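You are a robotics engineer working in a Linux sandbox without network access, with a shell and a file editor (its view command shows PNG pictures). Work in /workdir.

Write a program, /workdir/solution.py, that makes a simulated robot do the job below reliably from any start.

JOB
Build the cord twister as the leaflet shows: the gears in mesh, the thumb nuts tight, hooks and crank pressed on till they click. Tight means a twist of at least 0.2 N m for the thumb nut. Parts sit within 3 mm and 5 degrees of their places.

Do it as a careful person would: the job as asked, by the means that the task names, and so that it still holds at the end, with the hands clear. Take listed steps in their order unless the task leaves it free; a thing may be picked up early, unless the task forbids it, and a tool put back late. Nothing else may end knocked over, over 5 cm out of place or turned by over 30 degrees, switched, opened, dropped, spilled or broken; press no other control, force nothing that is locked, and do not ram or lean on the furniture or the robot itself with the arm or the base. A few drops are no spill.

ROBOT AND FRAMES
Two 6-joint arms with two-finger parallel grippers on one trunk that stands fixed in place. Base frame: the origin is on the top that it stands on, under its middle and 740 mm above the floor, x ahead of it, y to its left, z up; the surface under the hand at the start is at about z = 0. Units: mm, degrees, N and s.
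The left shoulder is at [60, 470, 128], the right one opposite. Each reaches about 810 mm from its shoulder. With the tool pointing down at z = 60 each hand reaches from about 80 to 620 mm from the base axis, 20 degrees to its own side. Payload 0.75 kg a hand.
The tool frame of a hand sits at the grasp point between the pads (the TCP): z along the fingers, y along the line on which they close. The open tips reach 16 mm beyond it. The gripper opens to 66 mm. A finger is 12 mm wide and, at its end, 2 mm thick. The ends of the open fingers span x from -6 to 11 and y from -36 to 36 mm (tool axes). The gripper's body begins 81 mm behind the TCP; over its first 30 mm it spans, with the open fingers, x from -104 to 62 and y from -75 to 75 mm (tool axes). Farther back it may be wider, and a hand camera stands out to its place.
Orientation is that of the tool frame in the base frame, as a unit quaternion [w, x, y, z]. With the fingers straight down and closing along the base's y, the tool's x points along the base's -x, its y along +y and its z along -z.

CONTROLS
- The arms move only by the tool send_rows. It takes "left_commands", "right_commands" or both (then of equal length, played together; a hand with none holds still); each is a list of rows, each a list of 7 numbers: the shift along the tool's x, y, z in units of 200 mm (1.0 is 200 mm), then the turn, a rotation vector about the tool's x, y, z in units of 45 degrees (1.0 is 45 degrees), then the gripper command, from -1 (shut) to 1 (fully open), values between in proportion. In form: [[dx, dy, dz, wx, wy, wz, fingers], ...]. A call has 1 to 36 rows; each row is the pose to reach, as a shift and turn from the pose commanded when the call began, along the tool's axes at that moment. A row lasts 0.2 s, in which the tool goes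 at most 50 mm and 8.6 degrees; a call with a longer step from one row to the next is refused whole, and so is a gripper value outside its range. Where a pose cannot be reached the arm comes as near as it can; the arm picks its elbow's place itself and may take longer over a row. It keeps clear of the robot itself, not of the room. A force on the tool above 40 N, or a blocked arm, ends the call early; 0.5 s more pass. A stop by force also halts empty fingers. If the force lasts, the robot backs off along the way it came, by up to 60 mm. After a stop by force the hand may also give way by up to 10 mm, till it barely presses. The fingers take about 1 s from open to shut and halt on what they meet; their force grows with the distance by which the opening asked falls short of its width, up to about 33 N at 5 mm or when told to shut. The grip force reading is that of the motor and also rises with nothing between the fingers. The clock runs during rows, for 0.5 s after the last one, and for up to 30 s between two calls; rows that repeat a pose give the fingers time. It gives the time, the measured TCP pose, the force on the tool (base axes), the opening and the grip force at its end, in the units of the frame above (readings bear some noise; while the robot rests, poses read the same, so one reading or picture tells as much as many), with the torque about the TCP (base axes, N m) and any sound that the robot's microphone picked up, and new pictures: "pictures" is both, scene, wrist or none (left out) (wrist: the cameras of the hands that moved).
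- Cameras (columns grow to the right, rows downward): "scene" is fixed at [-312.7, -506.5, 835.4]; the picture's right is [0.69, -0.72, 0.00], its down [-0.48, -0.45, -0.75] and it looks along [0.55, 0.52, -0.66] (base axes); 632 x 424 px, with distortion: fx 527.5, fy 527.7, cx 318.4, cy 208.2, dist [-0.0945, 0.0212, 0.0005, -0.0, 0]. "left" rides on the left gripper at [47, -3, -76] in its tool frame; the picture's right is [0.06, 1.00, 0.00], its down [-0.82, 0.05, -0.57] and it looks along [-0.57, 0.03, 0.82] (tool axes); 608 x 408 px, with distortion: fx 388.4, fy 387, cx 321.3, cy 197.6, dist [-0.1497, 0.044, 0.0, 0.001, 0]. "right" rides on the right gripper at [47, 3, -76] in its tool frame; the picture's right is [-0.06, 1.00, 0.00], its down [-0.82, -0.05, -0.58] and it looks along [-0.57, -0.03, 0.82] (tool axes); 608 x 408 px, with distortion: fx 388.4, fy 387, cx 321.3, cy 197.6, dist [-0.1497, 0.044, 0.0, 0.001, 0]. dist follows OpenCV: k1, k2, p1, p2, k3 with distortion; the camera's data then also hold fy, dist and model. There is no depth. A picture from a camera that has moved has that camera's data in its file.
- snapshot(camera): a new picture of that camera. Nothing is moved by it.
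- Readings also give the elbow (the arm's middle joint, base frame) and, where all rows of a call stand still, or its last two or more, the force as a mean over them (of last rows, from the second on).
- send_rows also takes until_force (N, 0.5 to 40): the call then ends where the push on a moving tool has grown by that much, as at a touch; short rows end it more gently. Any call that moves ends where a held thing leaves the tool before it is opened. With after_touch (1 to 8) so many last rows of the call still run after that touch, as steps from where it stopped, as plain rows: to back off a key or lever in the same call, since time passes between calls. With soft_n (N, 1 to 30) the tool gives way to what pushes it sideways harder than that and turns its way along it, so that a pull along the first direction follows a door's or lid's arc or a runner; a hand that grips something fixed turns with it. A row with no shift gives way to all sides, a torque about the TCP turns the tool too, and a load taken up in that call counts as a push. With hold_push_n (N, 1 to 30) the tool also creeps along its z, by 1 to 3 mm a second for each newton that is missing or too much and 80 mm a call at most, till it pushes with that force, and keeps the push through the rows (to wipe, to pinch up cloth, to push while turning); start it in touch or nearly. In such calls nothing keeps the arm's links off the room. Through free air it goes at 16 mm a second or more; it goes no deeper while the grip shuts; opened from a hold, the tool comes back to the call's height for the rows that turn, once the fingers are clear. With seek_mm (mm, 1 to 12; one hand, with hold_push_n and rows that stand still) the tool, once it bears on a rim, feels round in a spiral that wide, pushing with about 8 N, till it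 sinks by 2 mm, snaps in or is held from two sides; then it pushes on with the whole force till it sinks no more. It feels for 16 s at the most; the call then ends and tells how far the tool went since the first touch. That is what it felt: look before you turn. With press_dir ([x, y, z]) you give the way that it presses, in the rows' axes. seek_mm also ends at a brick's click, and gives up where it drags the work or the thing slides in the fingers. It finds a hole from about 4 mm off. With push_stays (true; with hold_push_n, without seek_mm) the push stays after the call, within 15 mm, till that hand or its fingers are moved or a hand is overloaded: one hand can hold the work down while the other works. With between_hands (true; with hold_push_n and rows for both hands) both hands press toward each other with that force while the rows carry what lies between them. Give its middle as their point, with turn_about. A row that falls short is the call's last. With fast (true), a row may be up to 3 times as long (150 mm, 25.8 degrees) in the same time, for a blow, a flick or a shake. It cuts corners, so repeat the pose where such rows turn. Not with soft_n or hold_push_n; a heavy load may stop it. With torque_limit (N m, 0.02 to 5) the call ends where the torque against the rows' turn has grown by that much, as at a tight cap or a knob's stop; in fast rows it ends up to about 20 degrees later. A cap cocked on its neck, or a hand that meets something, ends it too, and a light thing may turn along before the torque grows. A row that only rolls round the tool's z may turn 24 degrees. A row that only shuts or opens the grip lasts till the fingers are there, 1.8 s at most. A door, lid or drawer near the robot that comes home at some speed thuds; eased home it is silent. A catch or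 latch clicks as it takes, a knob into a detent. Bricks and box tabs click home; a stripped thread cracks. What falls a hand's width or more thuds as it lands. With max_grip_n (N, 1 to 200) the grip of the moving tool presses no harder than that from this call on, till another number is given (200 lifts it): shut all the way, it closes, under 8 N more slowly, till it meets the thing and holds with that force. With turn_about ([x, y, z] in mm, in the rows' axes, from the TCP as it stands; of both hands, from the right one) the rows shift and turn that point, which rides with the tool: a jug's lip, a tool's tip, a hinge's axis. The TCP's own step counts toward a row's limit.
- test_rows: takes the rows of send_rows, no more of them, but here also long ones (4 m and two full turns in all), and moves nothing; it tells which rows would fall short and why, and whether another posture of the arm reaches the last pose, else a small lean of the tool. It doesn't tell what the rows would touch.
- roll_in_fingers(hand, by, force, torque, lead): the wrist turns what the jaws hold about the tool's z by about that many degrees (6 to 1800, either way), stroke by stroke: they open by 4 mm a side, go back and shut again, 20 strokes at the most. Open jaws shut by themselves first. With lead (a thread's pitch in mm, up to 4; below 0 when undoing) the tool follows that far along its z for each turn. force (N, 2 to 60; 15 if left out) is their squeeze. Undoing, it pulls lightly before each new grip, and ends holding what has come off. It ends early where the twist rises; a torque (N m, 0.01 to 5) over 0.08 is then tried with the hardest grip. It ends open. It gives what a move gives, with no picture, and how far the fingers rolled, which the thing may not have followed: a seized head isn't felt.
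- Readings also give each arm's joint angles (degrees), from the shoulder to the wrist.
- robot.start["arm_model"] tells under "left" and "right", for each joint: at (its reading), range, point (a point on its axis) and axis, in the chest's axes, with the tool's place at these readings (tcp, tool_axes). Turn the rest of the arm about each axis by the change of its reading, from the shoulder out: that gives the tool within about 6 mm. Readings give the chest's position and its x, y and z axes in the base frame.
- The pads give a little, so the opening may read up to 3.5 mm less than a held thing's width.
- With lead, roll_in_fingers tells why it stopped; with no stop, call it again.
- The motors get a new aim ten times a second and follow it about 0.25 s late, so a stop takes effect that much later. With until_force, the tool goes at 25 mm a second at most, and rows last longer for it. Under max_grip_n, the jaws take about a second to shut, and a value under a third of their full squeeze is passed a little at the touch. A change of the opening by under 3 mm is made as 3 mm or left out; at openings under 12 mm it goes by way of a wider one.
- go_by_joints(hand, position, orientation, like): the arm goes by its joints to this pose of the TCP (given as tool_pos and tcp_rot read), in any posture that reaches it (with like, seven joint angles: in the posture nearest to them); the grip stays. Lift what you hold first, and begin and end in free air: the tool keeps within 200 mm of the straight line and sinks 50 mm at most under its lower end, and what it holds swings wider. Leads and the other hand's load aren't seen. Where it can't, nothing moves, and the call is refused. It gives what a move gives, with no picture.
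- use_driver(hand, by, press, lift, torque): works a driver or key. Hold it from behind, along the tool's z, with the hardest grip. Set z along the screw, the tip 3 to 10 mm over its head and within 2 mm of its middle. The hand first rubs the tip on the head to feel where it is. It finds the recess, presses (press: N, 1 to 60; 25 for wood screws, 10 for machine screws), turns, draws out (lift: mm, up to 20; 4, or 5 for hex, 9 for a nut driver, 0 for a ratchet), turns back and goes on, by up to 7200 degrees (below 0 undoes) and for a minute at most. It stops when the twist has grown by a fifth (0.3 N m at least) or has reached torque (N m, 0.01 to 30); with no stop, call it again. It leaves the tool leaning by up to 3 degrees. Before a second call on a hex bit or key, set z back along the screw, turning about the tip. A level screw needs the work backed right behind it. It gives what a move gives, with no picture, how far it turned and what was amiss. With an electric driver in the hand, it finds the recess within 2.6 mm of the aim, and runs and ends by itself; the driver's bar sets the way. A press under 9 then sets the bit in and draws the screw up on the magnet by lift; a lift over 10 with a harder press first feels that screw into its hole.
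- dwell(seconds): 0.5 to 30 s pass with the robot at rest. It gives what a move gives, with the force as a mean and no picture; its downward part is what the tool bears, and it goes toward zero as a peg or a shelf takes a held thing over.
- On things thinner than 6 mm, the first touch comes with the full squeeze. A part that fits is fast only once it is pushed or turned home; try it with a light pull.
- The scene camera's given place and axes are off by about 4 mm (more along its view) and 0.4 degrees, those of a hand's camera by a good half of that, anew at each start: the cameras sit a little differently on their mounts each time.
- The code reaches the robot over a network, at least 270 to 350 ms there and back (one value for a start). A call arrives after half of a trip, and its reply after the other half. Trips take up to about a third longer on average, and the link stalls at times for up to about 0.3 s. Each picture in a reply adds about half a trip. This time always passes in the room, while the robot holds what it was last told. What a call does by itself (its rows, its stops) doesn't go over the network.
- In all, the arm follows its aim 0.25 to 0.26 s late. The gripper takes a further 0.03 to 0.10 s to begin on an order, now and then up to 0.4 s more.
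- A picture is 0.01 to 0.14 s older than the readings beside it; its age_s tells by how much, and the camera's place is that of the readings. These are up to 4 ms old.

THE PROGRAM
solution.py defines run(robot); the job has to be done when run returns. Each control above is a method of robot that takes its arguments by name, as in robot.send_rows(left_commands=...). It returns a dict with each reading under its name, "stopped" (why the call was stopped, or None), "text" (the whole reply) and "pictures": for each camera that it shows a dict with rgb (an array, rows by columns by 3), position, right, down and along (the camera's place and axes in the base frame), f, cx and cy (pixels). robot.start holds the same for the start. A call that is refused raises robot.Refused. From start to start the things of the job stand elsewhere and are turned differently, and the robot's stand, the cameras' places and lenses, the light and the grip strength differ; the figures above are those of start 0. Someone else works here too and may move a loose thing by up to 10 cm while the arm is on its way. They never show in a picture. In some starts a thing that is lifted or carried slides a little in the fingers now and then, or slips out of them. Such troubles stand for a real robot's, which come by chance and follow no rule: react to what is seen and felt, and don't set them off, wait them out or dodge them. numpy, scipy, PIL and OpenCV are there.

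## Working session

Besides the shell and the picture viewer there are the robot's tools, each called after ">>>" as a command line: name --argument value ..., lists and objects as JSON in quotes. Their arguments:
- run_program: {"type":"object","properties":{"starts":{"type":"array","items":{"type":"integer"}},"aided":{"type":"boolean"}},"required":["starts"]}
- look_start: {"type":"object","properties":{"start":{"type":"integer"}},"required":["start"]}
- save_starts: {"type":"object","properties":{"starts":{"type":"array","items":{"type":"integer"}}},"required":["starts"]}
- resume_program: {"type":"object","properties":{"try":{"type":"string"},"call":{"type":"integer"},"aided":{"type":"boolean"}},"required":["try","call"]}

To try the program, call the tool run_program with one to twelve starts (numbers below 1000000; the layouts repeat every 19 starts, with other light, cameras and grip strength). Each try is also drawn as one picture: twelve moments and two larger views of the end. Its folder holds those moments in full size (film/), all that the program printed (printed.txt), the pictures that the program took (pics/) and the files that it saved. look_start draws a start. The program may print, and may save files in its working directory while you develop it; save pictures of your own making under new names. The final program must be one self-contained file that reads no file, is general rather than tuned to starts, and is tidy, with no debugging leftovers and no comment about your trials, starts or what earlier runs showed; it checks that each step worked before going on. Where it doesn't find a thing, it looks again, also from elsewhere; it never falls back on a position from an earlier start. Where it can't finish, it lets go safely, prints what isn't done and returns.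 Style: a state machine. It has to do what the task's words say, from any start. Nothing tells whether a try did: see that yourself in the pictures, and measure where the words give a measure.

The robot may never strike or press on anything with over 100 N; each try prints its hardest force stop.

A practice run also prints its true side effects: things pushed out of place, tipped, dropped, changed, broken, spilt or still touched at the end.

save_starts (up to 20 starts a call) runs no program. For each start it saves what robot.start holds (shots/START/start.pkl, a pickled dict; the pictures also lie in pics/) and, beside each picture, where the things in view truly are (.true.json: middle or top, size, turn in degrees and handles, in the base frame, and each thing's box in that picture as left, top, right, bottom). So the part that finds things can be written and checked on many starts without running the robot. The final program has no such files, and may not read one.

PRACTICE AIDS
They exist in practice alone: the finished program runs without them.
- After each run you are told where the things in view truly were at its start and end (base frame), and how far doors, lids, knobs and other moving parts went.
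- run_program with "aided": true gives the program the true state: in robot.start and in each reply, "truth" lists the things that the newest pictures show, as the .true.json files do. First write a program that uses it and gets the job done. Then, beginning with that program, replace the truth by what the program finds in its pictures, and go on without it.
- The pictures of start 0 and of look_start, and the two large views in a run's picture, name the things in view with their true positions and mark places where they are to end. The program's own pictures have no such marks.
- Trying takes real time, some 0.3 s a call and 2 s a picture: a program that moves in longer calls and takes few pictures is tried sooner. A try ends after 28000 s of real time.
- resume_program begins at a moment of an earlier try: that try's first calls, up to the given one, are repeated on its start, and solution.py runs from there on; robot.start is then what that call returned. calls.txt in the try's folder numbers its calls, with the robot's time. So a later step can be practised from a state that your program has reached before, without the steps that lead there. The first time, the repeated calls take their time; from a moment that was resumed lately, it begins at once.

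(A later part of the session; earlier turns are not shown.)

```bash
cd /workdir && cat src/g_job.py
```

```text
# ---------------------------------------------------------------------------
# The job, as a state machine
# ---------------------------------------------------------------------------

# A step of the leaflet: the part, its place on the base, and the heights at which its bore meets the pin, at which
# it comes to rest by its weight, and at which it is home. The nuts are gone over twice.
Step = collections.namedtuple("Step", "kind place entry rest seat")
STEPS = ([Step("middle gear", MIDDLE_PIN, PIN_TOP, WASHER_TOP, WASHER_TOP),
          Step("crank gear", CRANK_PIN, PIN_TOP, WASHER_TOP, WASHER_TOP)]
         + [Step("small gear", pin, PIN_TOP, WASHER_TOP, WASHER_TOP) for pin in SMALL_PINS]
         + [Step("sleeve", post, POST_TOP, PLATE_TOP, PLATE_TOP) for post in POSTS]
         + [Step("cover", MIDDLE_PIN, POST_TOP, COVER_FOOT, COVER_FOOT)]
         + [Step("nut", post, POST_TOP, THREAD_TOP, COVER_TOP) for post in POSTS] * 2
         + [Step("hook", pin, SHAFT_TOP, CATCH_TOP, CATCH_FOOT) for pin in SMALL_PINS]
         + [Step("crank", CRANK_PIN, SHAFT_TOP, CATCH_TOP, CATCH_FOOT)])
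COVER_STEP = [step.kind for step in STEPS].index("cover")
# Turns of a part in itself that only a close look tells apart.
LIKENESSES = {kind: standing(360 / teeth, 90 / teeth) for kind, teeth in TEETH.items()}
LIKENESSES["nut"] = [np.eye(4), frame(Z * 13, turn(Y * 180))]
# Where the fingertips press a part home: the height on it, their opening and the greatest force.
PRESSES = {"cover": (25.0, SHUT, 10), "hook": (18.3, 7.0, 31), "crank": (22.2, SHUT, 31)}
UNDER_GLASS = {"green": "dim", "yellow": "wire", "red": "wire", "black": "wire"}
NUT_OPENING, THREAD_PITCH, TIGHT, VERY_TIGHT = 38.0, 1.0, 0.27, 0.35
PATIENCE = 14

# Where the hands look from (x, y, yaw), and how they view the base (distance, yaw, angle from the vertical).
LOOKOUTS = {"left": [(300, 560, 0), (300, 380, 0), (300, 200, 0), (300, 40, 0), (330, 60, -170), (330, 200, -170),
                     (330, 380, -170), (340, 540, 165), (230, 300, 90), (400, 380, 90), (400, 500, -90),
                     (400, 230, -90), (200, 350, -90)],
            "right": [(300, -230, 0), (300, -60, 0), (330, -60, 170), (330, -230, 170), (170, -280, 90), (420, -280, 90)]}
BASE_VIEWS = {"left": [(400, -50, 45), (260, -40, 30), (240, -50, 60), (260, 40, 30), (250, 90, 20), (260, -10, 10),
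                       (260, -120, 10), (240, -170, 25), (300, -90, 40)],
              "right": [(300, 70, 40), (400, 60, 45), (450, 90, 50), (380, 30, 40), (280, 70, 55), (380, 110, 50)]}
# Where a part may be put down to be taken anew, and about where each hand does so.
SPOTS = [np.array([x, y, 0.0]) for x in range(110, 440, 25) for y in range(-155, 480, 25)]
STAGES = {"left": (240, 330, 0), "right": (220, -20, 0)}


def viewpoint(target, distance, yaw, slant):
    """The tool pose from which the hand's camera looks at a target."""
    rotation = hand_turn(yaw, slant - 35)
    return frame(np.asarray(target, float) - rotation @ (distance * np.array([-0.57, 0, 0.82]) + (47, 0, -76)), rotation)


def tips_at(point, yaw, aside):
    """The pose of the hand pointing straight down with its fingertips, aside mm along its x, at a point."""
    return frame(point - hand_turn(yaw) @ (aside, 0, TIP_Z), hand_turn(yaw))


def levelled(pose):
    return flat(pose[:3, 3] * (1, 1, 0), heading(pose[:, 0]))


class Job:
    """Each state is a method that returns the next one. A Trouble leads to recover, and too many of them to finish."""

    def __init__(self, robot):
        self.robot = robot
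        self.left, self.right = Arm(robot, "left"), Arm(robot, "right")
        self.arm = self.left
        self.base = self.leaflet = None
        self.things, self.ghosts, self.built = [], [], {}
        self.done = self.surveys = self.troubles = 0
        self.base_lost = self.base_sure = self.fast = self.direct = False
        self.part = self.choice = self.opening = self.sighting = self.in_hand = None
        self.seat = self.target = self.nut = self.stroke = None

    def work(self):
        state = self.survey
        while state:
            state = self.attempt(state)
        left_over = [step.kind for step in dict.fromkeys(STEPS[self.done:])]
        print("Not done: " + ", ".join(left_over) if left_over else "The cord twister is built.")

    def attempt(self, state):
        try:
            return state()
        except Exception as trouble:
            print(f"Step {self.done + 1}, {state.__name__}: {trouble}")
            self.troubles += 1
            if self.troubles > PATIENCE + 3:
                return None
            return self.recover if self.troubles <= PATIENCE and self.done < len(STEPS) else self.finish

    # What is known of the table

    @property
    def step(self):
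        return STEPS[self.done]

    @property
    def holding(self):
        return self.in_hand is not None and self.arm.gap > HOLDS[self.part.kind].width - 6

    def mounted(self, but=None):
        """The solids of the parts that are built in, in the base's frame."""
        return [solid for thing in self.built.values() if thing is not but for solid in thing.solids]

    def fixed(self, but=None):
        solids = list(ROBOT)
        if self.base is not None:
            solids += [solid.moved(self.base) for solid in BASE + self.mounted(but)]
        leaflets = [flat((485, y, 0)) for y in (-100, 150, 400)] if self.leaflet is None else [self.leaflet]
        return solids + [solid.moved(leaflet) for leaflet in leaflets for solid in LEAFLET]

    def room(self, but=None):
        return Room(self.fixed(but) + [solid for thing in self.things if thing is not self.part for solid in thing.solids])

    def load(self):
        """Points of the held part, in the tool frame."""
        if self.in_hand is None:
            return []
        corners = corners_of(SHAPES[self.part.kind])
        if self.part.kind == "cover":
            corners = np.linspace(*np.linspace(corners[[0, 4]], corners[[2, 6]], 12, axis=1), 16).reshape(-1, 3)
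        return [apply(self.in_hand, corners)]

    def doubt(self, thing):
        """How often such a thing was not to be had at this place."""
        return sum(ghost.kind == thing.kind and norm(ghost.middle - thing.middle) < 20 for ghost in self.ghosts)

    # Ways to take a part and to set it in

    def seats(self):
        """The poses that the part of this step may have on the base, in the base's frame."""
        step = self.step
        yaws = np.arange(0, 360, 15.0)
        if step.kind == "cover":
            yaws = [0.0]
        elif step.kind in TEETH and self.done:
            contact, pitch = heading(np.subtract(step.place, MIDDLE_PIN)), 360 / TEETH[step.kind]
            lead = (heading(self.built[STEPS[0]].pose[:, 0]) - contact) / 15
            yaws = contact + 180 + pitch * (0.5 - lead + np.arange(TEETH[step.kind]))
        return [flat((*step.place, step.seat), yaw) for yaw in yaws]

    def placing(self, in_hand, room):
        """The cost, the seat and the opening of the best way to build the part in from this hold, or None."""
        ways = []
        for seat in self.seats() if tilt_of(in_hand) > 132 else ():
            tool = self.base @ seat @ inv(in_hand)
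            fit = fitness(self.left, tool, room, HOLDS[self.step.kind].width, 60)
            if fit:
                askew = abs(heading(-seat[:, 0])) / 150 if self.step.kind == "crank" else 0
                ways.append((fit[0] + abs(self.left.solve(tool)[5]) / 400 + askew, seat, fit[1]))
        return min(ways, key=lambda way: way[0], default=None)

    def grips(self, arm, thing, room):
        """The ways in which an arm can take a thing, as (cost, choice, opening), the best first."""
        ways, sunk = [], np.clip(-corners_of(thing.solids)[:, 2].min(), 0, 3)
        for cost, *choice in grip_choices(thing):
            tool = shifted(grip_on(thing, *choice), Z * sunk)
            fit = fitness(arm, tool, room, HOLDS[thing.kind].width)
            if fit:
                ways.append((cost + fit[0] + abs(arm.solve(tool)[5]) / 400, choice, fit[1]))
        return sorted(ways, key=lambda way: way[0])

    def final_grip(self, thing, room):
        """The best grip of the left hand on a thing from which it can be built in, or None."""
        best = None
        for cost, choice, opening in self.grips(self.left, thing, room):
            if best and best[0] < cost + 1:
                break
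            in_hand = inv(grip_on(thing, *choice)) @ thing.pose
            way = tilt_of(in_hand) > 134 and self.placing(in_hand, room)
            if way and (best is None or cost + way[0] < best[0]):
                best = cost + way[0], choice, opening
        return best

    def moving_grips(self, arm, thing, room):
        """The grips to move a thing with, as (cost, choice, opening, hold); those that can set it right come first."""
        ways = []
        for cost, choice, opening in self.grips(arm, thing, room):
            in_hand = inv(grip_on(thing, *choice)) @ thing.pose
            penalty = min((penalty for penalty, _, _ in releases(thing.kind, in_hand)), default=50)
            ways.append((cost + penalty, choice, opening, in_hand))
        return sorted(ways, key=lambda way: way[0])

    def staging(self, arm, in_hand, room):
        """A good way to put the part down for the left hand (cost, pose when let go, pose at rest, opening), or None."""
        kind, ways = self.part.kind, []
        for penalty, held, rest in releases(kind, in_hand):
            alike, wanted = plumb(rest) and kind != "cover", 12
            for spot in sorted(SPOTS, key=lambda spot: norm(spot - STAGES[arm.side])):
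                places = [flat(spot, yaw) for yaw in range(0, 360, 30)]
                fits = [(fitness(arm, place @ held @ inv(in_hand), room, HOLDS[kind].width), place) for place in places
                        if room.free(Thing(kind, place @ rest))]
                fits = sorted((entry for entry in fits if entry[0]), key=lambda entry: entry[0][0])
                for (cost, opening), place in fits[:1 if alike else None]:
                    moved = Thing(kind, place @ rest)
                    final = self.final_grip(moved, room)
                    onward = [final] if final else self.moving_grips(self.left, moved, room)
                    if onward:
                        detour = 0 if final else 16 if arm is self.left else 24
                        ways.append((penalty + cost + detour + onward[0][0], place @ held, moved.pose, opening))
                        wanted -= (3 if alike else 1) * (1 if final else 0.3)
                if wanted <= 0:
                    break
        return min(ways, key=lambda way: way[0], default=None)

    # Moves

    def use(self, arm):
        """Make this the working arm, with the other one out of its way."""
        for other in (self.left, self.right):
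            if other is not arm and norm((other.pose - PARKED[other.side])[:3, 3]) > 30:
                other.follow(route(other, PARKED[other.side], self.room()))
        self.arm = arm or self.arm

    def travel(self, goal, picture=False):
        pace = 35.0 if self.in_hand is None else 22.0
        self.arm.follow(route(self.arm, goal, self.room(), self.load(), pace), picture)

    def view_from(self, poses, clearance=15):
        """Yield a picture from each of the poses that the working arm can get to."""
        arm, room = self.arm, self.room()
        for pose in poses:
            cost = strain(arm, pose, WIDE)
            if cost is not None and cost < 5 and room.clearance(pose, WIDE, True, self.load()) > clearance:
                arm.opening = WIDE if self.in_hand is None else SHUT
                try:
                    self.travel(pose, picture=True)
                except OutOfReach:
                    continue
                yield arm.look()

    def view_round(self, place, distance, count):
        """Yield so many pictures of a place from different sides."""
        outwards = heading(place - SHOULDER[self.arm.side])
        sides = ((0, 25), (55, 25), (-55, 25), (0, 50), (110, 20), (-110, 20), (30, 45), (-30, 45), (160, 15))
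        poses = [viewpoint(place, distance, outwards + aside, slant) for aside, slant in sides]
        return itertools.islice(self.view_from(poses), count)

    def descend(self, goal, heights=(10, 4, 0)):
        """Come down to a pose in short moves, each of which takes out what the last one left."""
        for height in heights:
            self.arm.go(backed(goal, height), pace=12)
        self.arm.settle(goal)

    def push(self, force, way):
        """Push down ever harder until the force is reached, the hand slips by more than a way, or (True) it clicks."""
        arm, start = self.arm, self.arm.pose
        for depth in range(7, 38, 3):
            arm.follow([arm.solve(shifted(start, -Z * depth))], pressing=True)
            self.note("push", depth, (arm.pose - start)[:3, 3], arm.push, arm.clicked)
            if arm.clicked or arm.push > force or norm((arm.pose - start)[:3, 3] * (2, 2, 1)) > way:
                break
        arm.relax()
        return arm.clicked

    def let_go(self, opening):
        self.arm.grip(opening)
        self.in_hand = None
        self.rise()

    def rise(self):
        self.arm.go(raised(self.arm, backed(self.arm.pose, 45), 0), pace=15)

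    # Measurements

    def relook(self, shots, reach):
        """Measure the part anew; tells whether it lies about as it was thought to."""
        part, about = self.part, frame(apply(self.part.pose, HOLDS[self.part.kind].point))
        others = [solid for thing in self.things if thing is not part and norm(thing.middle - part.middle) < 150
                  for solid in thing.solids]
        turns, tips = (0,) if plumb(part.pose) else (-12, -6, 0, 6, 12), (0,)
        if part.kind == "hook" and not plumb(part.pose):
            turns, tips = range(0, 360, 10) if reach > 5 else turns, np.array([90, 104]) - tilt_of(part.pose)
        across = towards(heading(part.pose[:, 2]) + 90)
        poses = [about @ frame(rotation=turn(Z * angle) @ turn(across * tip)) @ inv(about) @ part.pose @ likeness
                 for angle in turns for tip in tips for likeness in LIKENESSES.get(part.kind, [np.eye(4)])]
        rivals = [identify(part.kind, shots, poses, reach, others), refitted(part, shots[-1], others)][:len(shots)]
        for thing in rivals:
            thing.score = support_of(thing, shots[-1:], others)
        thing = max(rivals, key=lambda thing: thing.score)
        self.note("relook", shots, thing)
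        if thing.score < LOOKS[part.kind].near:
            raise Trouble(f"the {part.kind} is not where it was")
        change = step_between(grip_on(part, *self.choice), grip_on(thing, *self.choice))
        tipped = abs(tilt_of(thing.pose) - tilt_of(part.pose)) > (7 if self.direct else 30)
        part.pose = thing.pose
        return norm(change[:3]) < reach + 3 and norm(change[3:]) < 20 and not tipped
< truncated lines 283-451 >
...elf.opening
        self.travel(backed(grip_on(part, *self.choice), 36))
        arm.go(backed(grip_on(part, *self.choice), 12), picture=True)
        if not self.relook([self.sighting, arm.look()], 3):
            raise Trouble(f"the {part.kind} has moved")
        goal = grip_on(part, *self.choice)
        self.descend(goal, (5, 0))
        tool = arm.pose
        arm.grip(SHUT)
        self.note("gripped", arm.gap, step_between(goal, tool))
        if not -4.5 < arm.gap - HOLDS[part.kind].width < 2:
            arm.failures.append(tool)
            raise Trouble(f"the {part.kind} is not in the fingers")
        self.in_hand = inv(tool) @ part.pose
        self.in_hand[1, 3] -= apply(inv(tool) @ goal, pad_of(part.kind))[1]
        arm.go(backed(tool, 40), pace=12, picture=True)
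        self.measure_hold()
        return self.carry if self.direct else self.put_down

    def put_down(self):
        """Set the part on a free spot, from where the left hand takes it anew."""
        arm, way = self.arm, self.staging(self.arm, self.in_hand, self.room())
        if not way:
            raise Trouble(f"there is no room to put the {self.part.kind} down")
        _, goal, rest, self.opening = way
        self.travel(shifted(goal @ inv(self.in_hand), Z * 30), picture=True)
        self.measure_hold()
        tool = goal @ inv(self.in_hand)
        if norm(step_between(arm.pose, tool)[3:]) > 7:
            raise Trouble(f"the {self.part.kind} has turned in the fingers")
        arm.go(shifted(tool, Z * 4), pace=10)
        arm.go(shifted(tool, -Z * 1.5), pace=4, pressing=True)
        arm.relax()
        self.part.pose = shifted(rest, (arm.pose - tool)[:3, 3] * (1, 1, 0))
        self.note("put", self.part.middle, step_between(tool, arm.pose))
        self.let_go(self.opening)
        self.troubles += 0.5
        return self.plan if self.troubles < PATIENCE else self.finish

    # States: building a part in

    def carry(self):
        """Bring the part over its seat, and measure both from there."""
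        step, way = self.step, self.placing(self.in_hand, self.room())
        if not way:
            return self.put_down
        _, seat, self.opening = way
        self.travel(shifted(self.base @ seat @ inv(self.in_hand), Z * (step.entry + 22 - step.seat)), picture=True)
        self.take_aim()
        if norm(step_between(self.arm.pose @ self.in_hand, self.target)[3:]) > 3:
            self.arm.go(self.over(step.entry + 16), pace=12, picture=True)
            self.take_aim()
        return self.insert

    def take_aim(self):
        """Measure the hold and the base, and choose the seat for which the part has to turn least."""
        self.measure_hold()
        base, held = self.measure_base(self.arm.look()), self.arm.pose @ self.in_hand
        self.seat = min(self.seats(), key=lambda seat: norm(step_between(held, base @ seat)[3:]))
        self.target = base @ self.seat

    def over(self, height):
        """The tool pose that has the held part over its seat at this height."""
        return shifted(self.target, Z * (height - self.step.seat)) @ inv(self.in_hand)

    def height(self):
        return self.step.seat + (self.arm.pose @ self.in_hand - self.target)[2, 3]

    def work_in(self, height):
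        """Feel round with the held part and twist it under a light push; tells whether it sinks towards a height."""
        arm, stuck = self.arm, self.height()
        start, twist = self.over(stuck - 4) @ self.in_hand, 180 / TEETH.get(self.step.kind, 120)
        for angles in np.arange(0, 1440, 30).reshape(-1, 6):
            poses = [nudged(start, np.r_[(0.5 + angle / 700) * towards(angle), 0, 0, twist * np.sin(np.radians(angle))])
                     for angle in angles]
            arm.follow([arm.solve(pose @ inv(self.in_hand)) for pose in poses], pressing=True)
            self.note("wiggle", self.height(), arm.push)
            if self.height() < max(stuck - 2.5, height - 0.5):
                self.target = shifted(arm.pose @ self.in_hand, Z * (self.step.seat - self.height()))
                return True
        return False

    def insert(self):
        arm, step = self.arm, self.step
        arm.clicked = False
        self.descend(self.over(step.entry + 1.5))
        self.note("over", step_between(self.over(step.entry + 1.5) @ self.in_hand, arm.pose @ self.in_hand))
        first, last = step.entry - 7, step.rest - 2.5
        for height in np.linspace(first, last, 2 + int((first - last) / 12)):
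            enough = step.rest + 1.8 if height == last and step.kind not in TEETH else max(height, step.rest) + 4.5
            arm.go(self.over(height), pace=6, pressing=True)
            self.note("down", height, self.height(), step_between(self.target, arm.pose @ self.in_hand)[:2], arm.push)
            while self.height() > enough and self.work_in(enough):
                arm.go(self.over(height), pace=6, pressing=True)
                self.note("again", height, self.height(), arm.push)
            if self.height() > enough + 1.2:
                raise Trouble(f"the {step.kind} does not go on")
        self.fast = step.rest == step.seat or (step.kind == "crank" and arm.clicked)
        if step.kind != "hook":
            arm.relax()
        elif self.push(24, 3):
            self.fast = True
        else:
            self.measure_hold()
            if self.height() > step.rest + 3:
                raise Trouble("the hook does not go on")
        self.things.remove(self.part)
        self.built[step] = Thing(step.kind, self.seat if self.fast else shifted(self.seat, Z * (step.rest - step.seat)))
        self.let_go(self.opening)
        return self.check

    def check(self):
        """See whether the part of this step is in its place."""
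        step, thing = self.step, self.built[self.step]
        self.use(self.left)
        fits = []
        for shot in self.view_round(self.base[:3, 3] + Z * 10, 230, 3):
            base = self.measure_base(shot, thing, (3, 3, 0.7, 0.15, 0.15, 2))
            self.base = levelled(base)
            fits.append(self.measure_built(shot, base, thing))
            found = inv(base) @ fits[-1].pose
            rise = found[2, 3] - thing.pose[2, 3]
            down = rise < 1.8 and tilt_of(found) < 1.6 if step.kind == "cover" else rise < 3.5
            if fits[-1].support > 0.4 and norm(found[:2, 3] - step.place) < 3 and down:
                if step.kind != "cover":
                    thing.pose = flat(thing.pose[:3, 3], heading(found[:, 0]))
                if step.kind in TEETH and self.done:
                    middle = self.built[STEPS[0]]
                    teeth = inv(base) @ self.measure_built(shot, base, middle).pose
                    middle.pose = flat(middle.pose[:3, 3], heading(teeth[:, 0]))
                return self.go_on
        if not fits:
            raise Trouble("the base cannot be looked at")
        best = max(fits, key=lambda fit: fit.support)
        return self.mend(best.pose if best.support > 0.5 else None)

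    def go_on(self):
        """Make the part fast, or if it is, turn to the next step."""
        if not self.fast:
            return self.reach_nut if self.step.kind == "nut" else self.press
        self.done += 1
        self.troubles, self.left.failures, self.right.failures = 0, [], []
        self.fast = self.base_sure = False
        return self.choose

    def mend(self, pose):
        """The next state for a part that is not in its place: it stands proud at a pose, or it is gone."""
        step, self.fast = self.step, False
        self.troubles += 1
        if self.troubles > PATIENCE:
            return self.finish
        if pose is not None and step.kind == "nut":
            self.built[step].pose[2, 3] = COVER_TOP + THREAD_PITCH / 4
        if pose is not None and step.kind in ("nut", *PRESSES) and (step.kind != "cover" or self.troubles < 3):
            return self.go_on
        planned = self.base @ self.built.pop(step).pose
        self.part = Thing(step.kind, planned if pose is None else pose)
        self.things.append(self.part)
        return self.seek if pose is None else self.plan

    def press(self):
        """Press the part home with the fingertips."""
        arm, step, thing = self.arm, self.step, self.built[self.step]
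        height, opening, force = PRESSES[step.kind]
        room, ways = self.room(thing), []
        for yaw in range(0, 360, 180 if step.kind == "hook" else 15):
            hold = tips_at(Z * height, yaw, PAD_X)
            cost = strain(arm, self.base @ thing.pose @ hold, opening)
            if cost is not None and room.clearance(self.base @ thing.pose @ hold, WIDE / 2) > 0:
                ways.append((cost + abs(arm.solve(self.base @ thing.pose @ hold)[5]) / 400, hold))
        if not ways:
            raise Trouble(f"the {step.kind} cannot be pressed")
        hold = min(ways, key=lambda way: way[0])[1]
        arm.opening, arm.clicked = WIDE, False
        self.travel(shifted(self.base @ thing.pose @ hold, Z * 45), picture=True)
        tool = self.measure_base(arm.look(), thing) @ thing.pose @ hold
        arm.grip(opening)
        self.descend(shifted(tool, Z * 2.5), (26, 8, 0))
        self.fast = self.push(force, 9) or step.kind == "cover"
        self.rise()
        if not self.fast:
            raise Trouble(f"the {step.kind} has not clicked")
        thing.pose[2, 3] = step.seat
        return self.check

    # States: screwing a nut down

    def reach_nut(self):
        """Come over the nut, and find how far there is room to turn."""
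        self.use(self.left)
        arm, room, pose = self.arm, self.room(), self.built[self.step].pose
        self.nut = apply(self.base, pose[:3, 3])
        joints = arm.solve(tips_at(self.nut + Z * 4.2, 0, 0))
        if joints is None:
            raise Trouble("the nut is out of reach")
        poses = {roll: true_pose(arm.side, np.r_[joints[:5], roll], arm.errors) for roll in range(-165, 166, 15)}
        runs = itertools.groupby(poses, lambda roll: room.clearance(poses[roll], NUT_OPENING) > 1)
        rolls = max((list(run) for free, run in runs if free), key=len, default=[])
        if len(rolls) < 6:
            raise Trouble("there is no room to turn the nut")
        self.stroke = rolls[0], rolls[-1]
        arm.opening = NUT_OPENING
        self.travel(shifted(poses[rolls[2]], Z * 22))
        return self.screw if pose[2, 3] > COVER_TOP else self.tighten

    def take_nut(self):
        """Wind the open hand back, centre it on the nut, clear of the cover, and shut it. Returns the wrist's drag."""
        arm = self.arm
        arm.grip(NUT_OPENING)
        arm.roll(self.stroke[0] - arm.joints[5], picture=True)
        drag, shot = np.clip(abs(arm.twist), 0.05, 0.14), arm.look()
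        pose = scan([shot], SHAPES["nut"], [frame(self.nut)], 10)[0]
        fit = Fit([shot], SHAPES["nut"], pose, (2, 2, 2, 0.3, 0.3, 0.01), (8, 5, 3, 2))
        self.note("nut", shot, fit)
        if fit.support < 0.45:
            raise Trouble("the nut is not on its post")
        self.base = shifted(self.base, (fit.pose[:3, 3] - self.nut) * (1, 1, 0))
        self.nut = fit.pose[:3, 3]
        goal = tips_at(self.nut + Z * 4.2, heading(-arm.pose[:, 0]), 0)
        for _ in range(4):
            miss = step_between(arm.pose, goal)
            if norm(miss[2:5]) > 1.2 or norm(miss[:2]) > 2.5:
                arm.go(shifted(goal, Z * 4), pace=6)
                arm.go(goal, pace=6)
            arm.settle(goal)
            if (goal - arm.pose)[2, 3] < 2 + max(0, self.built[self.step].pose[2, 3] - COVER_TOP - THREAD_PITCH):
                break
        arm.grip(SHUT)
        self.note("shut", step_between(goal, arm.pose), arm.gap, drag)
        if arm.gap < HOLDS["nut"].width - 5:
            raise Trouble("the nut is not in the fingers")
        return drag

    def screw(self):
        """One stroke: fast as far as the nut is sure to run free, then slowly until it meets the cover."""
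        arm, pose = self.arm, self.built[self.step].pose
        self.take_nut()
        if pose[2, 3] == THREAD_TOP:
            arm.go(shifted(arm.pose, -Z * 2.5), pace=6, pressing=True)
        while arm.joints[5] < self.stroke[1] - 15 and not arm.reply["stopped"]:
            start, free = arm.joints[5], 360 * ((pose[2, 3] - COVER_TOP) / THREAD_PITCH - 0.3)
            if free > 20:
                arm.roll(min(free, self.stroke[1] - start), torque_limit=0.2)
            else:
                arm.roll(min(135, self.stroke[1] - start), 4.5, torque_limit=0.15)
            pose[2, 3] = max(pose[2, 3] - THREAD_PITCH * (arm.joints[5] - start) / 360, COVER_TOP + THREAD_PITCH / 4)
            self.note("stroke", arm.joints[5] - start, pose[2, 3], arm.twist, arm.push, arm.reply["stopped"])
        if arm.reply["stopped"]:
            pose[2, 3] = COVER_TOP
            self.let_go(NUT_OPENING + 10)
            return self.reach_nut
        self.troubles += (self.stroke[1] - self.stroke[0]) / 330 * (free < 20)
        return self.screw if self.troubles < PATIENCE else self.finish

    def tighten(self):
        """Turn on by small steps until the nut is well tight or the fingers have slipped round one of its corners."""
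        arm, drag, twists = self.arm, self.take_nut(), [0.0]
        while len(twists) < 16 and twists[-1] < VERY_TIGHT:
            arm.roll(4, 2.1)
            twists.append(arm.twist - drag)
        self.note("twists", np.array(twists))
        self.let_go(NUT_OPENING + 10)
        self.fast = max(twists) > TIGHT
        if not self.fast:
            self.built[self.step].pose[2, 3] = COVER_TOP + THREAD_PITCH / 4
            raise Trouble("the nut is not tight yet")
        return self.check

    # States: troubles and the end

    def recover(self):
        """Get the hand clear, and take the step up again from where things are now."""
        arm = self.arm
        if not self.holding:
            if self.in_hand is not None:
                self.part.pose, self.in_hand = arm.pose @ self.in_hand, None
            if arm.opening == SHUT:
                arm.grip(min(WIDE, arm.gap + 14))
        if arm.pose[2, 3] < 100:
            self.rise()
        if self.base_lost:
            return self.seek_base
        if self.step in self.built:
            return self.check
        if self.holding:
            return self.carry if self.direct and self.troubles % 4 < 3 else self.put_down
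        return self.survey if self.part is None else self.seek

    def finish(self):
        """Set down what is still held, and take both hands out of the way."""
        arm = self.arm
        if self.holding and self.troubles < PATIENCE + 2:
            self.put_down()
        elif self.holding:
            arm.go(shifted(arm.pose, -Z * self.room().clearance(arm.pose, arm.gap, False, self.load())), pace=6)
        if arm.opening == SHUT:
            self.let_go(min(WIDE, arm.gap + 14))
        self.use(None)

    def note(self, *words):
        pass


def run(robot):
    Job(robot).work()
```

```bash
cd /workdir && sed -n 280,455p src/g_job.py
```

```text
        tipped = abs(tilt_of(thing.pose) - tilt_of(part.pose)) > (7 if self.direct else 30)
        part.pose = thing.pose
        return norm(change[:3]) < reach + 3 and norm(change[3:]) < 20 and not tipped

    def measure_hold(self):
        """Measure how the part sits in the fingers."""
        shot = self.arm.look()
        if not self.holding:
            raise Trouble(f"the {self.part.kind} has slipped out")
        fit = fit_held(shot, self.part.kind, self.in_hand)
        self.note("hold", shot, fit, self.in_hand)
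        if fit.support > (0.5 if self.part.kind == "hook" else 0.4):
            self.in_hand = inv(shot.tool) @ fit.pose

    def base_marks(self, but=None):
        """The solids by which the base is measured, in its frame, and the parts that may hide them."""
        if self.done > COVER_STEP:
            return [solid for solid in BASE + self.mounted(but) if solid.paint and solid.corners[:, 2].max() > 40], []
        if self.done == COVER_STEP:
            return [Solid(solid.corners, UNDER_GLASS.get(solid.paint, solid.paint),
                          solid.weight * (solid.paint == "green" or solid.corners[:, 2].max() > 22))
                    for solid in BASE + self.mounted(self.built.get(self.step))], []
        return BASE, [solid.moved(self.base) for solid in self.mounted()]

    def measure_base(self, shot, but=None, spread=(1, 1, 0.7, 0.15, 0.15, 0.4)):
        """The base's pose as this picture has it."""
        marks, others = self.base_marks(but)
        if self.in_hand is not None:
            others += [solid.moved(shot.tool @ self.in_hand) for solid in SHAPES[self.part.kind]]
        fit = Fit([shot], marks, self.base, spread, (10, 6, 3, 2), others)
        if fit.support < 0.7 or norm(fit.step[:2]) > 2.5:
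            guess = scan([shot], marks, [self.base @ flat((0, 0, 0), angle) for angle in range(-8, 9, 2)], 14, others)[0]
            other = Fit([shot], marks, guess, (2, 2, 0.7, 0.15, 0.15, 1), (6, 3, 2), others)
            fit = other if other.support > fit.support + 0.03 else fit
        self.note("base", shot, fit, others, marks)
        if fit.support > (0.42 if self.done == COVER_STEP else 0.55) and fit.count > 15:
            return fit.pose
        if self.base_sure:
            return self.base
        self.base_lost = True
        raise Trouble("the base is not where it was")

    def measure_built(self, shot, base, thing):
        """The fit of a part that is built in."""
        others = [solid.moved(base) for solid in self.mounted(thing)]
        turns = np.arange(4) * 90 / TEETH[thing.kind] if thing.kind in TEETH else (0,)
        if thing.kind in ("hook", "crank"):
            turns = [*range(-24, 25, 6), *range(36, 330, 12)]
        rises = range(0, 10, 3) if thing is self.built[self.step] else (0,)
        poses = [base @ thing.pose @ flat(Z * rise, angle) for angle in turns for rise in rises]
        pose = scan([shot], SHAPES[thing.kind], poses, 0.8, others)[0]
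        fit = Fit([shot], SHAPES[thing.kind], pose, (0.4, 0.4, 3, 1, 1, 4), (4, 3, 2), others)
        self.note("built", shot, fit, thing, base)
        return fit

    def find(self, shots, wanted, known, where):
        """Find loose things on the table. A lost part that is not there is sought on top of the base."""
        found = find_things(shots, wanted, self.fixed(), known, self.doubt, where, bool(self.ghosts) or self.surveys > 1)
        kind, floor = self.step.kind, COVER_TOP if self.done > COVER_STEP else PLATE_TOP
        if self.ghosts and sum(thing.kind == kind for thing in found) < wanted.get(kind, 0):
            known = [*known, *found, *(Thing(thing.kind, self.base @ thing.pose) for thing in self.built.values())]
            found += find_things(shots, {kind: 1}, self.fixed(), known, self.doubt,
                                 lambda place: all(abs(apply(inv(self.base), place)[:2]) < PLATE_RIM[:2]), True, floor)
        return found

    # States: finding things

    def survey(self):
        """Look over the whole table, from other places each time. The bare base also serves to calibrate the arms."""
        shift, swing = (35 * towards(140 * self.surveys), 20 * (-1) ** self.surveys) if self.surveys else (0, 0)
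        self.surveys += 1
        self.part, shots = None, []
        for arm in (self.left, self.right):
            self.use(arm)
            shots += self.view_from(frame(np.add((x, y, 190), shift), hand_turn(yaw + swing)) for x, y, yaw in LOOKOUTS[arm.side])
            if self.base is None:
                fits = [fit for fit in map(find_base, shots) if fit]
                if not fits:
                    raise Trouble("the base is not to be seen")
                self.base = levelled(max(fits, key=lambda fit: fit.count).pose)
            shots += self.view_from(viewpoint(self.base[:3, 3] + Z * 10, distance, yaw + swing, slant)
                                    for distance, yaw, slant in BASE_VIEWS[arm.side])
        if not self.built:
            sightings = [(shot, inv(shot.tool) @ fit.pose, fit.evidence) for shot, fit in zip(shots, map(find_base, shots))
                         if fit and norm((fit.pose - self.base)[:3, 3]) < 60]
            self.base = calibrate([self.left, self.right], sightings, self.base)
            for shot in shots:
                shot.refresh()
        if self.leaflet is None:
            self.leaflet = find_leaflet(shots, [solid.moved(self.base) for solid in BASE])
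        wanted = collections.Counter([step.kind for step in set(STEPS) - set(self.built)] + ["peg board", "roll"])
        self.things = self.find(shots, wanted, [], lambda place: True)
        return self.choose

    def seek(self):
        """Look for a part round the place where it was last."""
        lost, place = self.part, self.part.middle * (1, 1, 0)
        self.things = [thing for thing in self.things if thing is not lost]
        self.ghosts.append(lost)
        self.use(self.left if norm(place - SHOULDER["left"]) < norm(place - SHOULDER["right"]) + 120 else self.right)
        shots = list(self.view_round(place, 300, 3))
        found = self.find(shots, {lost.kind: 1}, self.things, lambda other: norm(other - place) < 170)
        self.note("found", [(thing.middle, thing.score) for thing in found])
        if not found or self.doubt(found[0]) > 2:
            return self.survey
        self.part = found[0]
        self.things.append(self.part)
        return self.plan

    def seek_base(self):
        self.use(self.left)
        shots, (marks, others) = list(self.view_round(self.base[:3, 3], 330, 3)), self.base_marks()
        places = [self.base[:3, 3], *patches(shots, Look("green", 40, PLATE_TOP, 0.3), [
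            np.zeros_like(shot.hidden, bool) for shot in shots])[:2]]
        poses = [flat(place, heading(self.base[:, 0]) + angle) for place in places for angle in range(-42, 43, 3)]
        fit = Fit(shots, marks, scan(shots[:2], marks, poses, 20)[0], (5, 5, 1, 0.2, 0.2, 3))
        self.note("base found", fit.support, step_between(self.base, fit.pose))
        self.base_lost, self.base_sure = False, fit.support > 0.35
        if self.base_sure:
            self.base = levelled(fit.pose)
        return self.recover

    # States: fetching a part

    def choose(self):
        if self.done == len(STEPS):
            return self.finish
        self.part = None
        if self.step in self.built:
            return self.reach_nut
        parts = [thing for thing in self.things if thing.kind == self.step.kind]
        if not parts:
            raise Trouble(f"no {self.step.kind} is to be seen")
        self.part = min(parts, key=lambda thing: norm(thing.middle - HOME["left"]) + 500 * self.doubt(thing))
        return self.plan

    def plan(self):
        """Choose a grip: one to build the part in with, or else one to move it to where there is such a grip."""
        room = self.room()
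        grip = self.final_grip(self.part, room)
        ways = [(*grip, self.left, True)] if grip else []
        for arm in (self.left, self.right) if not grip or grip[0] > 8 else ():
            for cost, choice, opening, in_hand in self.moving_grips(arm, self.part, room)[:3]:
                way = self.staging(arm, in_hand, room)
                if way:
                    ways.append((cost + way[0] + 2, choice, opening, arm, False))
                    break
        if not ways:
            raise Trouble(f"the {self.part.kind} cannot be taken")
        _, self.choice, self.opening, arm, self.direct = min(ways, key=lambda way: way[0])
        self.use(arm)
        return self.locate

    def locate(self):
        """Look at the part from close by."""
        tool, pitch = grip_on(self.part, *self.choice), self.choice[1]
        yaw = heading(np.cross(tool[:3, 1], Z))
        poses = [shifted(tool, Z * 55)] if -40 < pitch <= 0 and plumb(self.part.pose) else []
        poses += [viewpoint(apply(tool, pad_of(self.part.kind)), distance, yaw + aside, 35 + share * pitch)
                  for aside in (0, 45, -45, 90, -90, 180) for share in (0.4, 0) for distance in (165, 210)]
        self.sighting = next(self.view_from(poses, 5), None)
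        if self.sighting is None:
            self.arm.failures.append(tool)
            raise Trouble(f"the {self.part.kind} cannot be looked at")
        if self.relook([self.sighting], 10):
            return self.grasp
        self.troubles += 0.5
        return self.plan if self.troubles < PATIENCE else self.finish

    def grasp(self):
        arm, part = self.arm, self.part
        arm.opening = self.opening
        self.travel(backed(grip_on(part, *self.choice), 36))
        arm.go(backed(grip_on(part, *self.choice), 12), picture=True)
        if not self.relook([self.sighting, arm.look()], 3):
            raise Trouble(f"the {part.kind} has moved")
```

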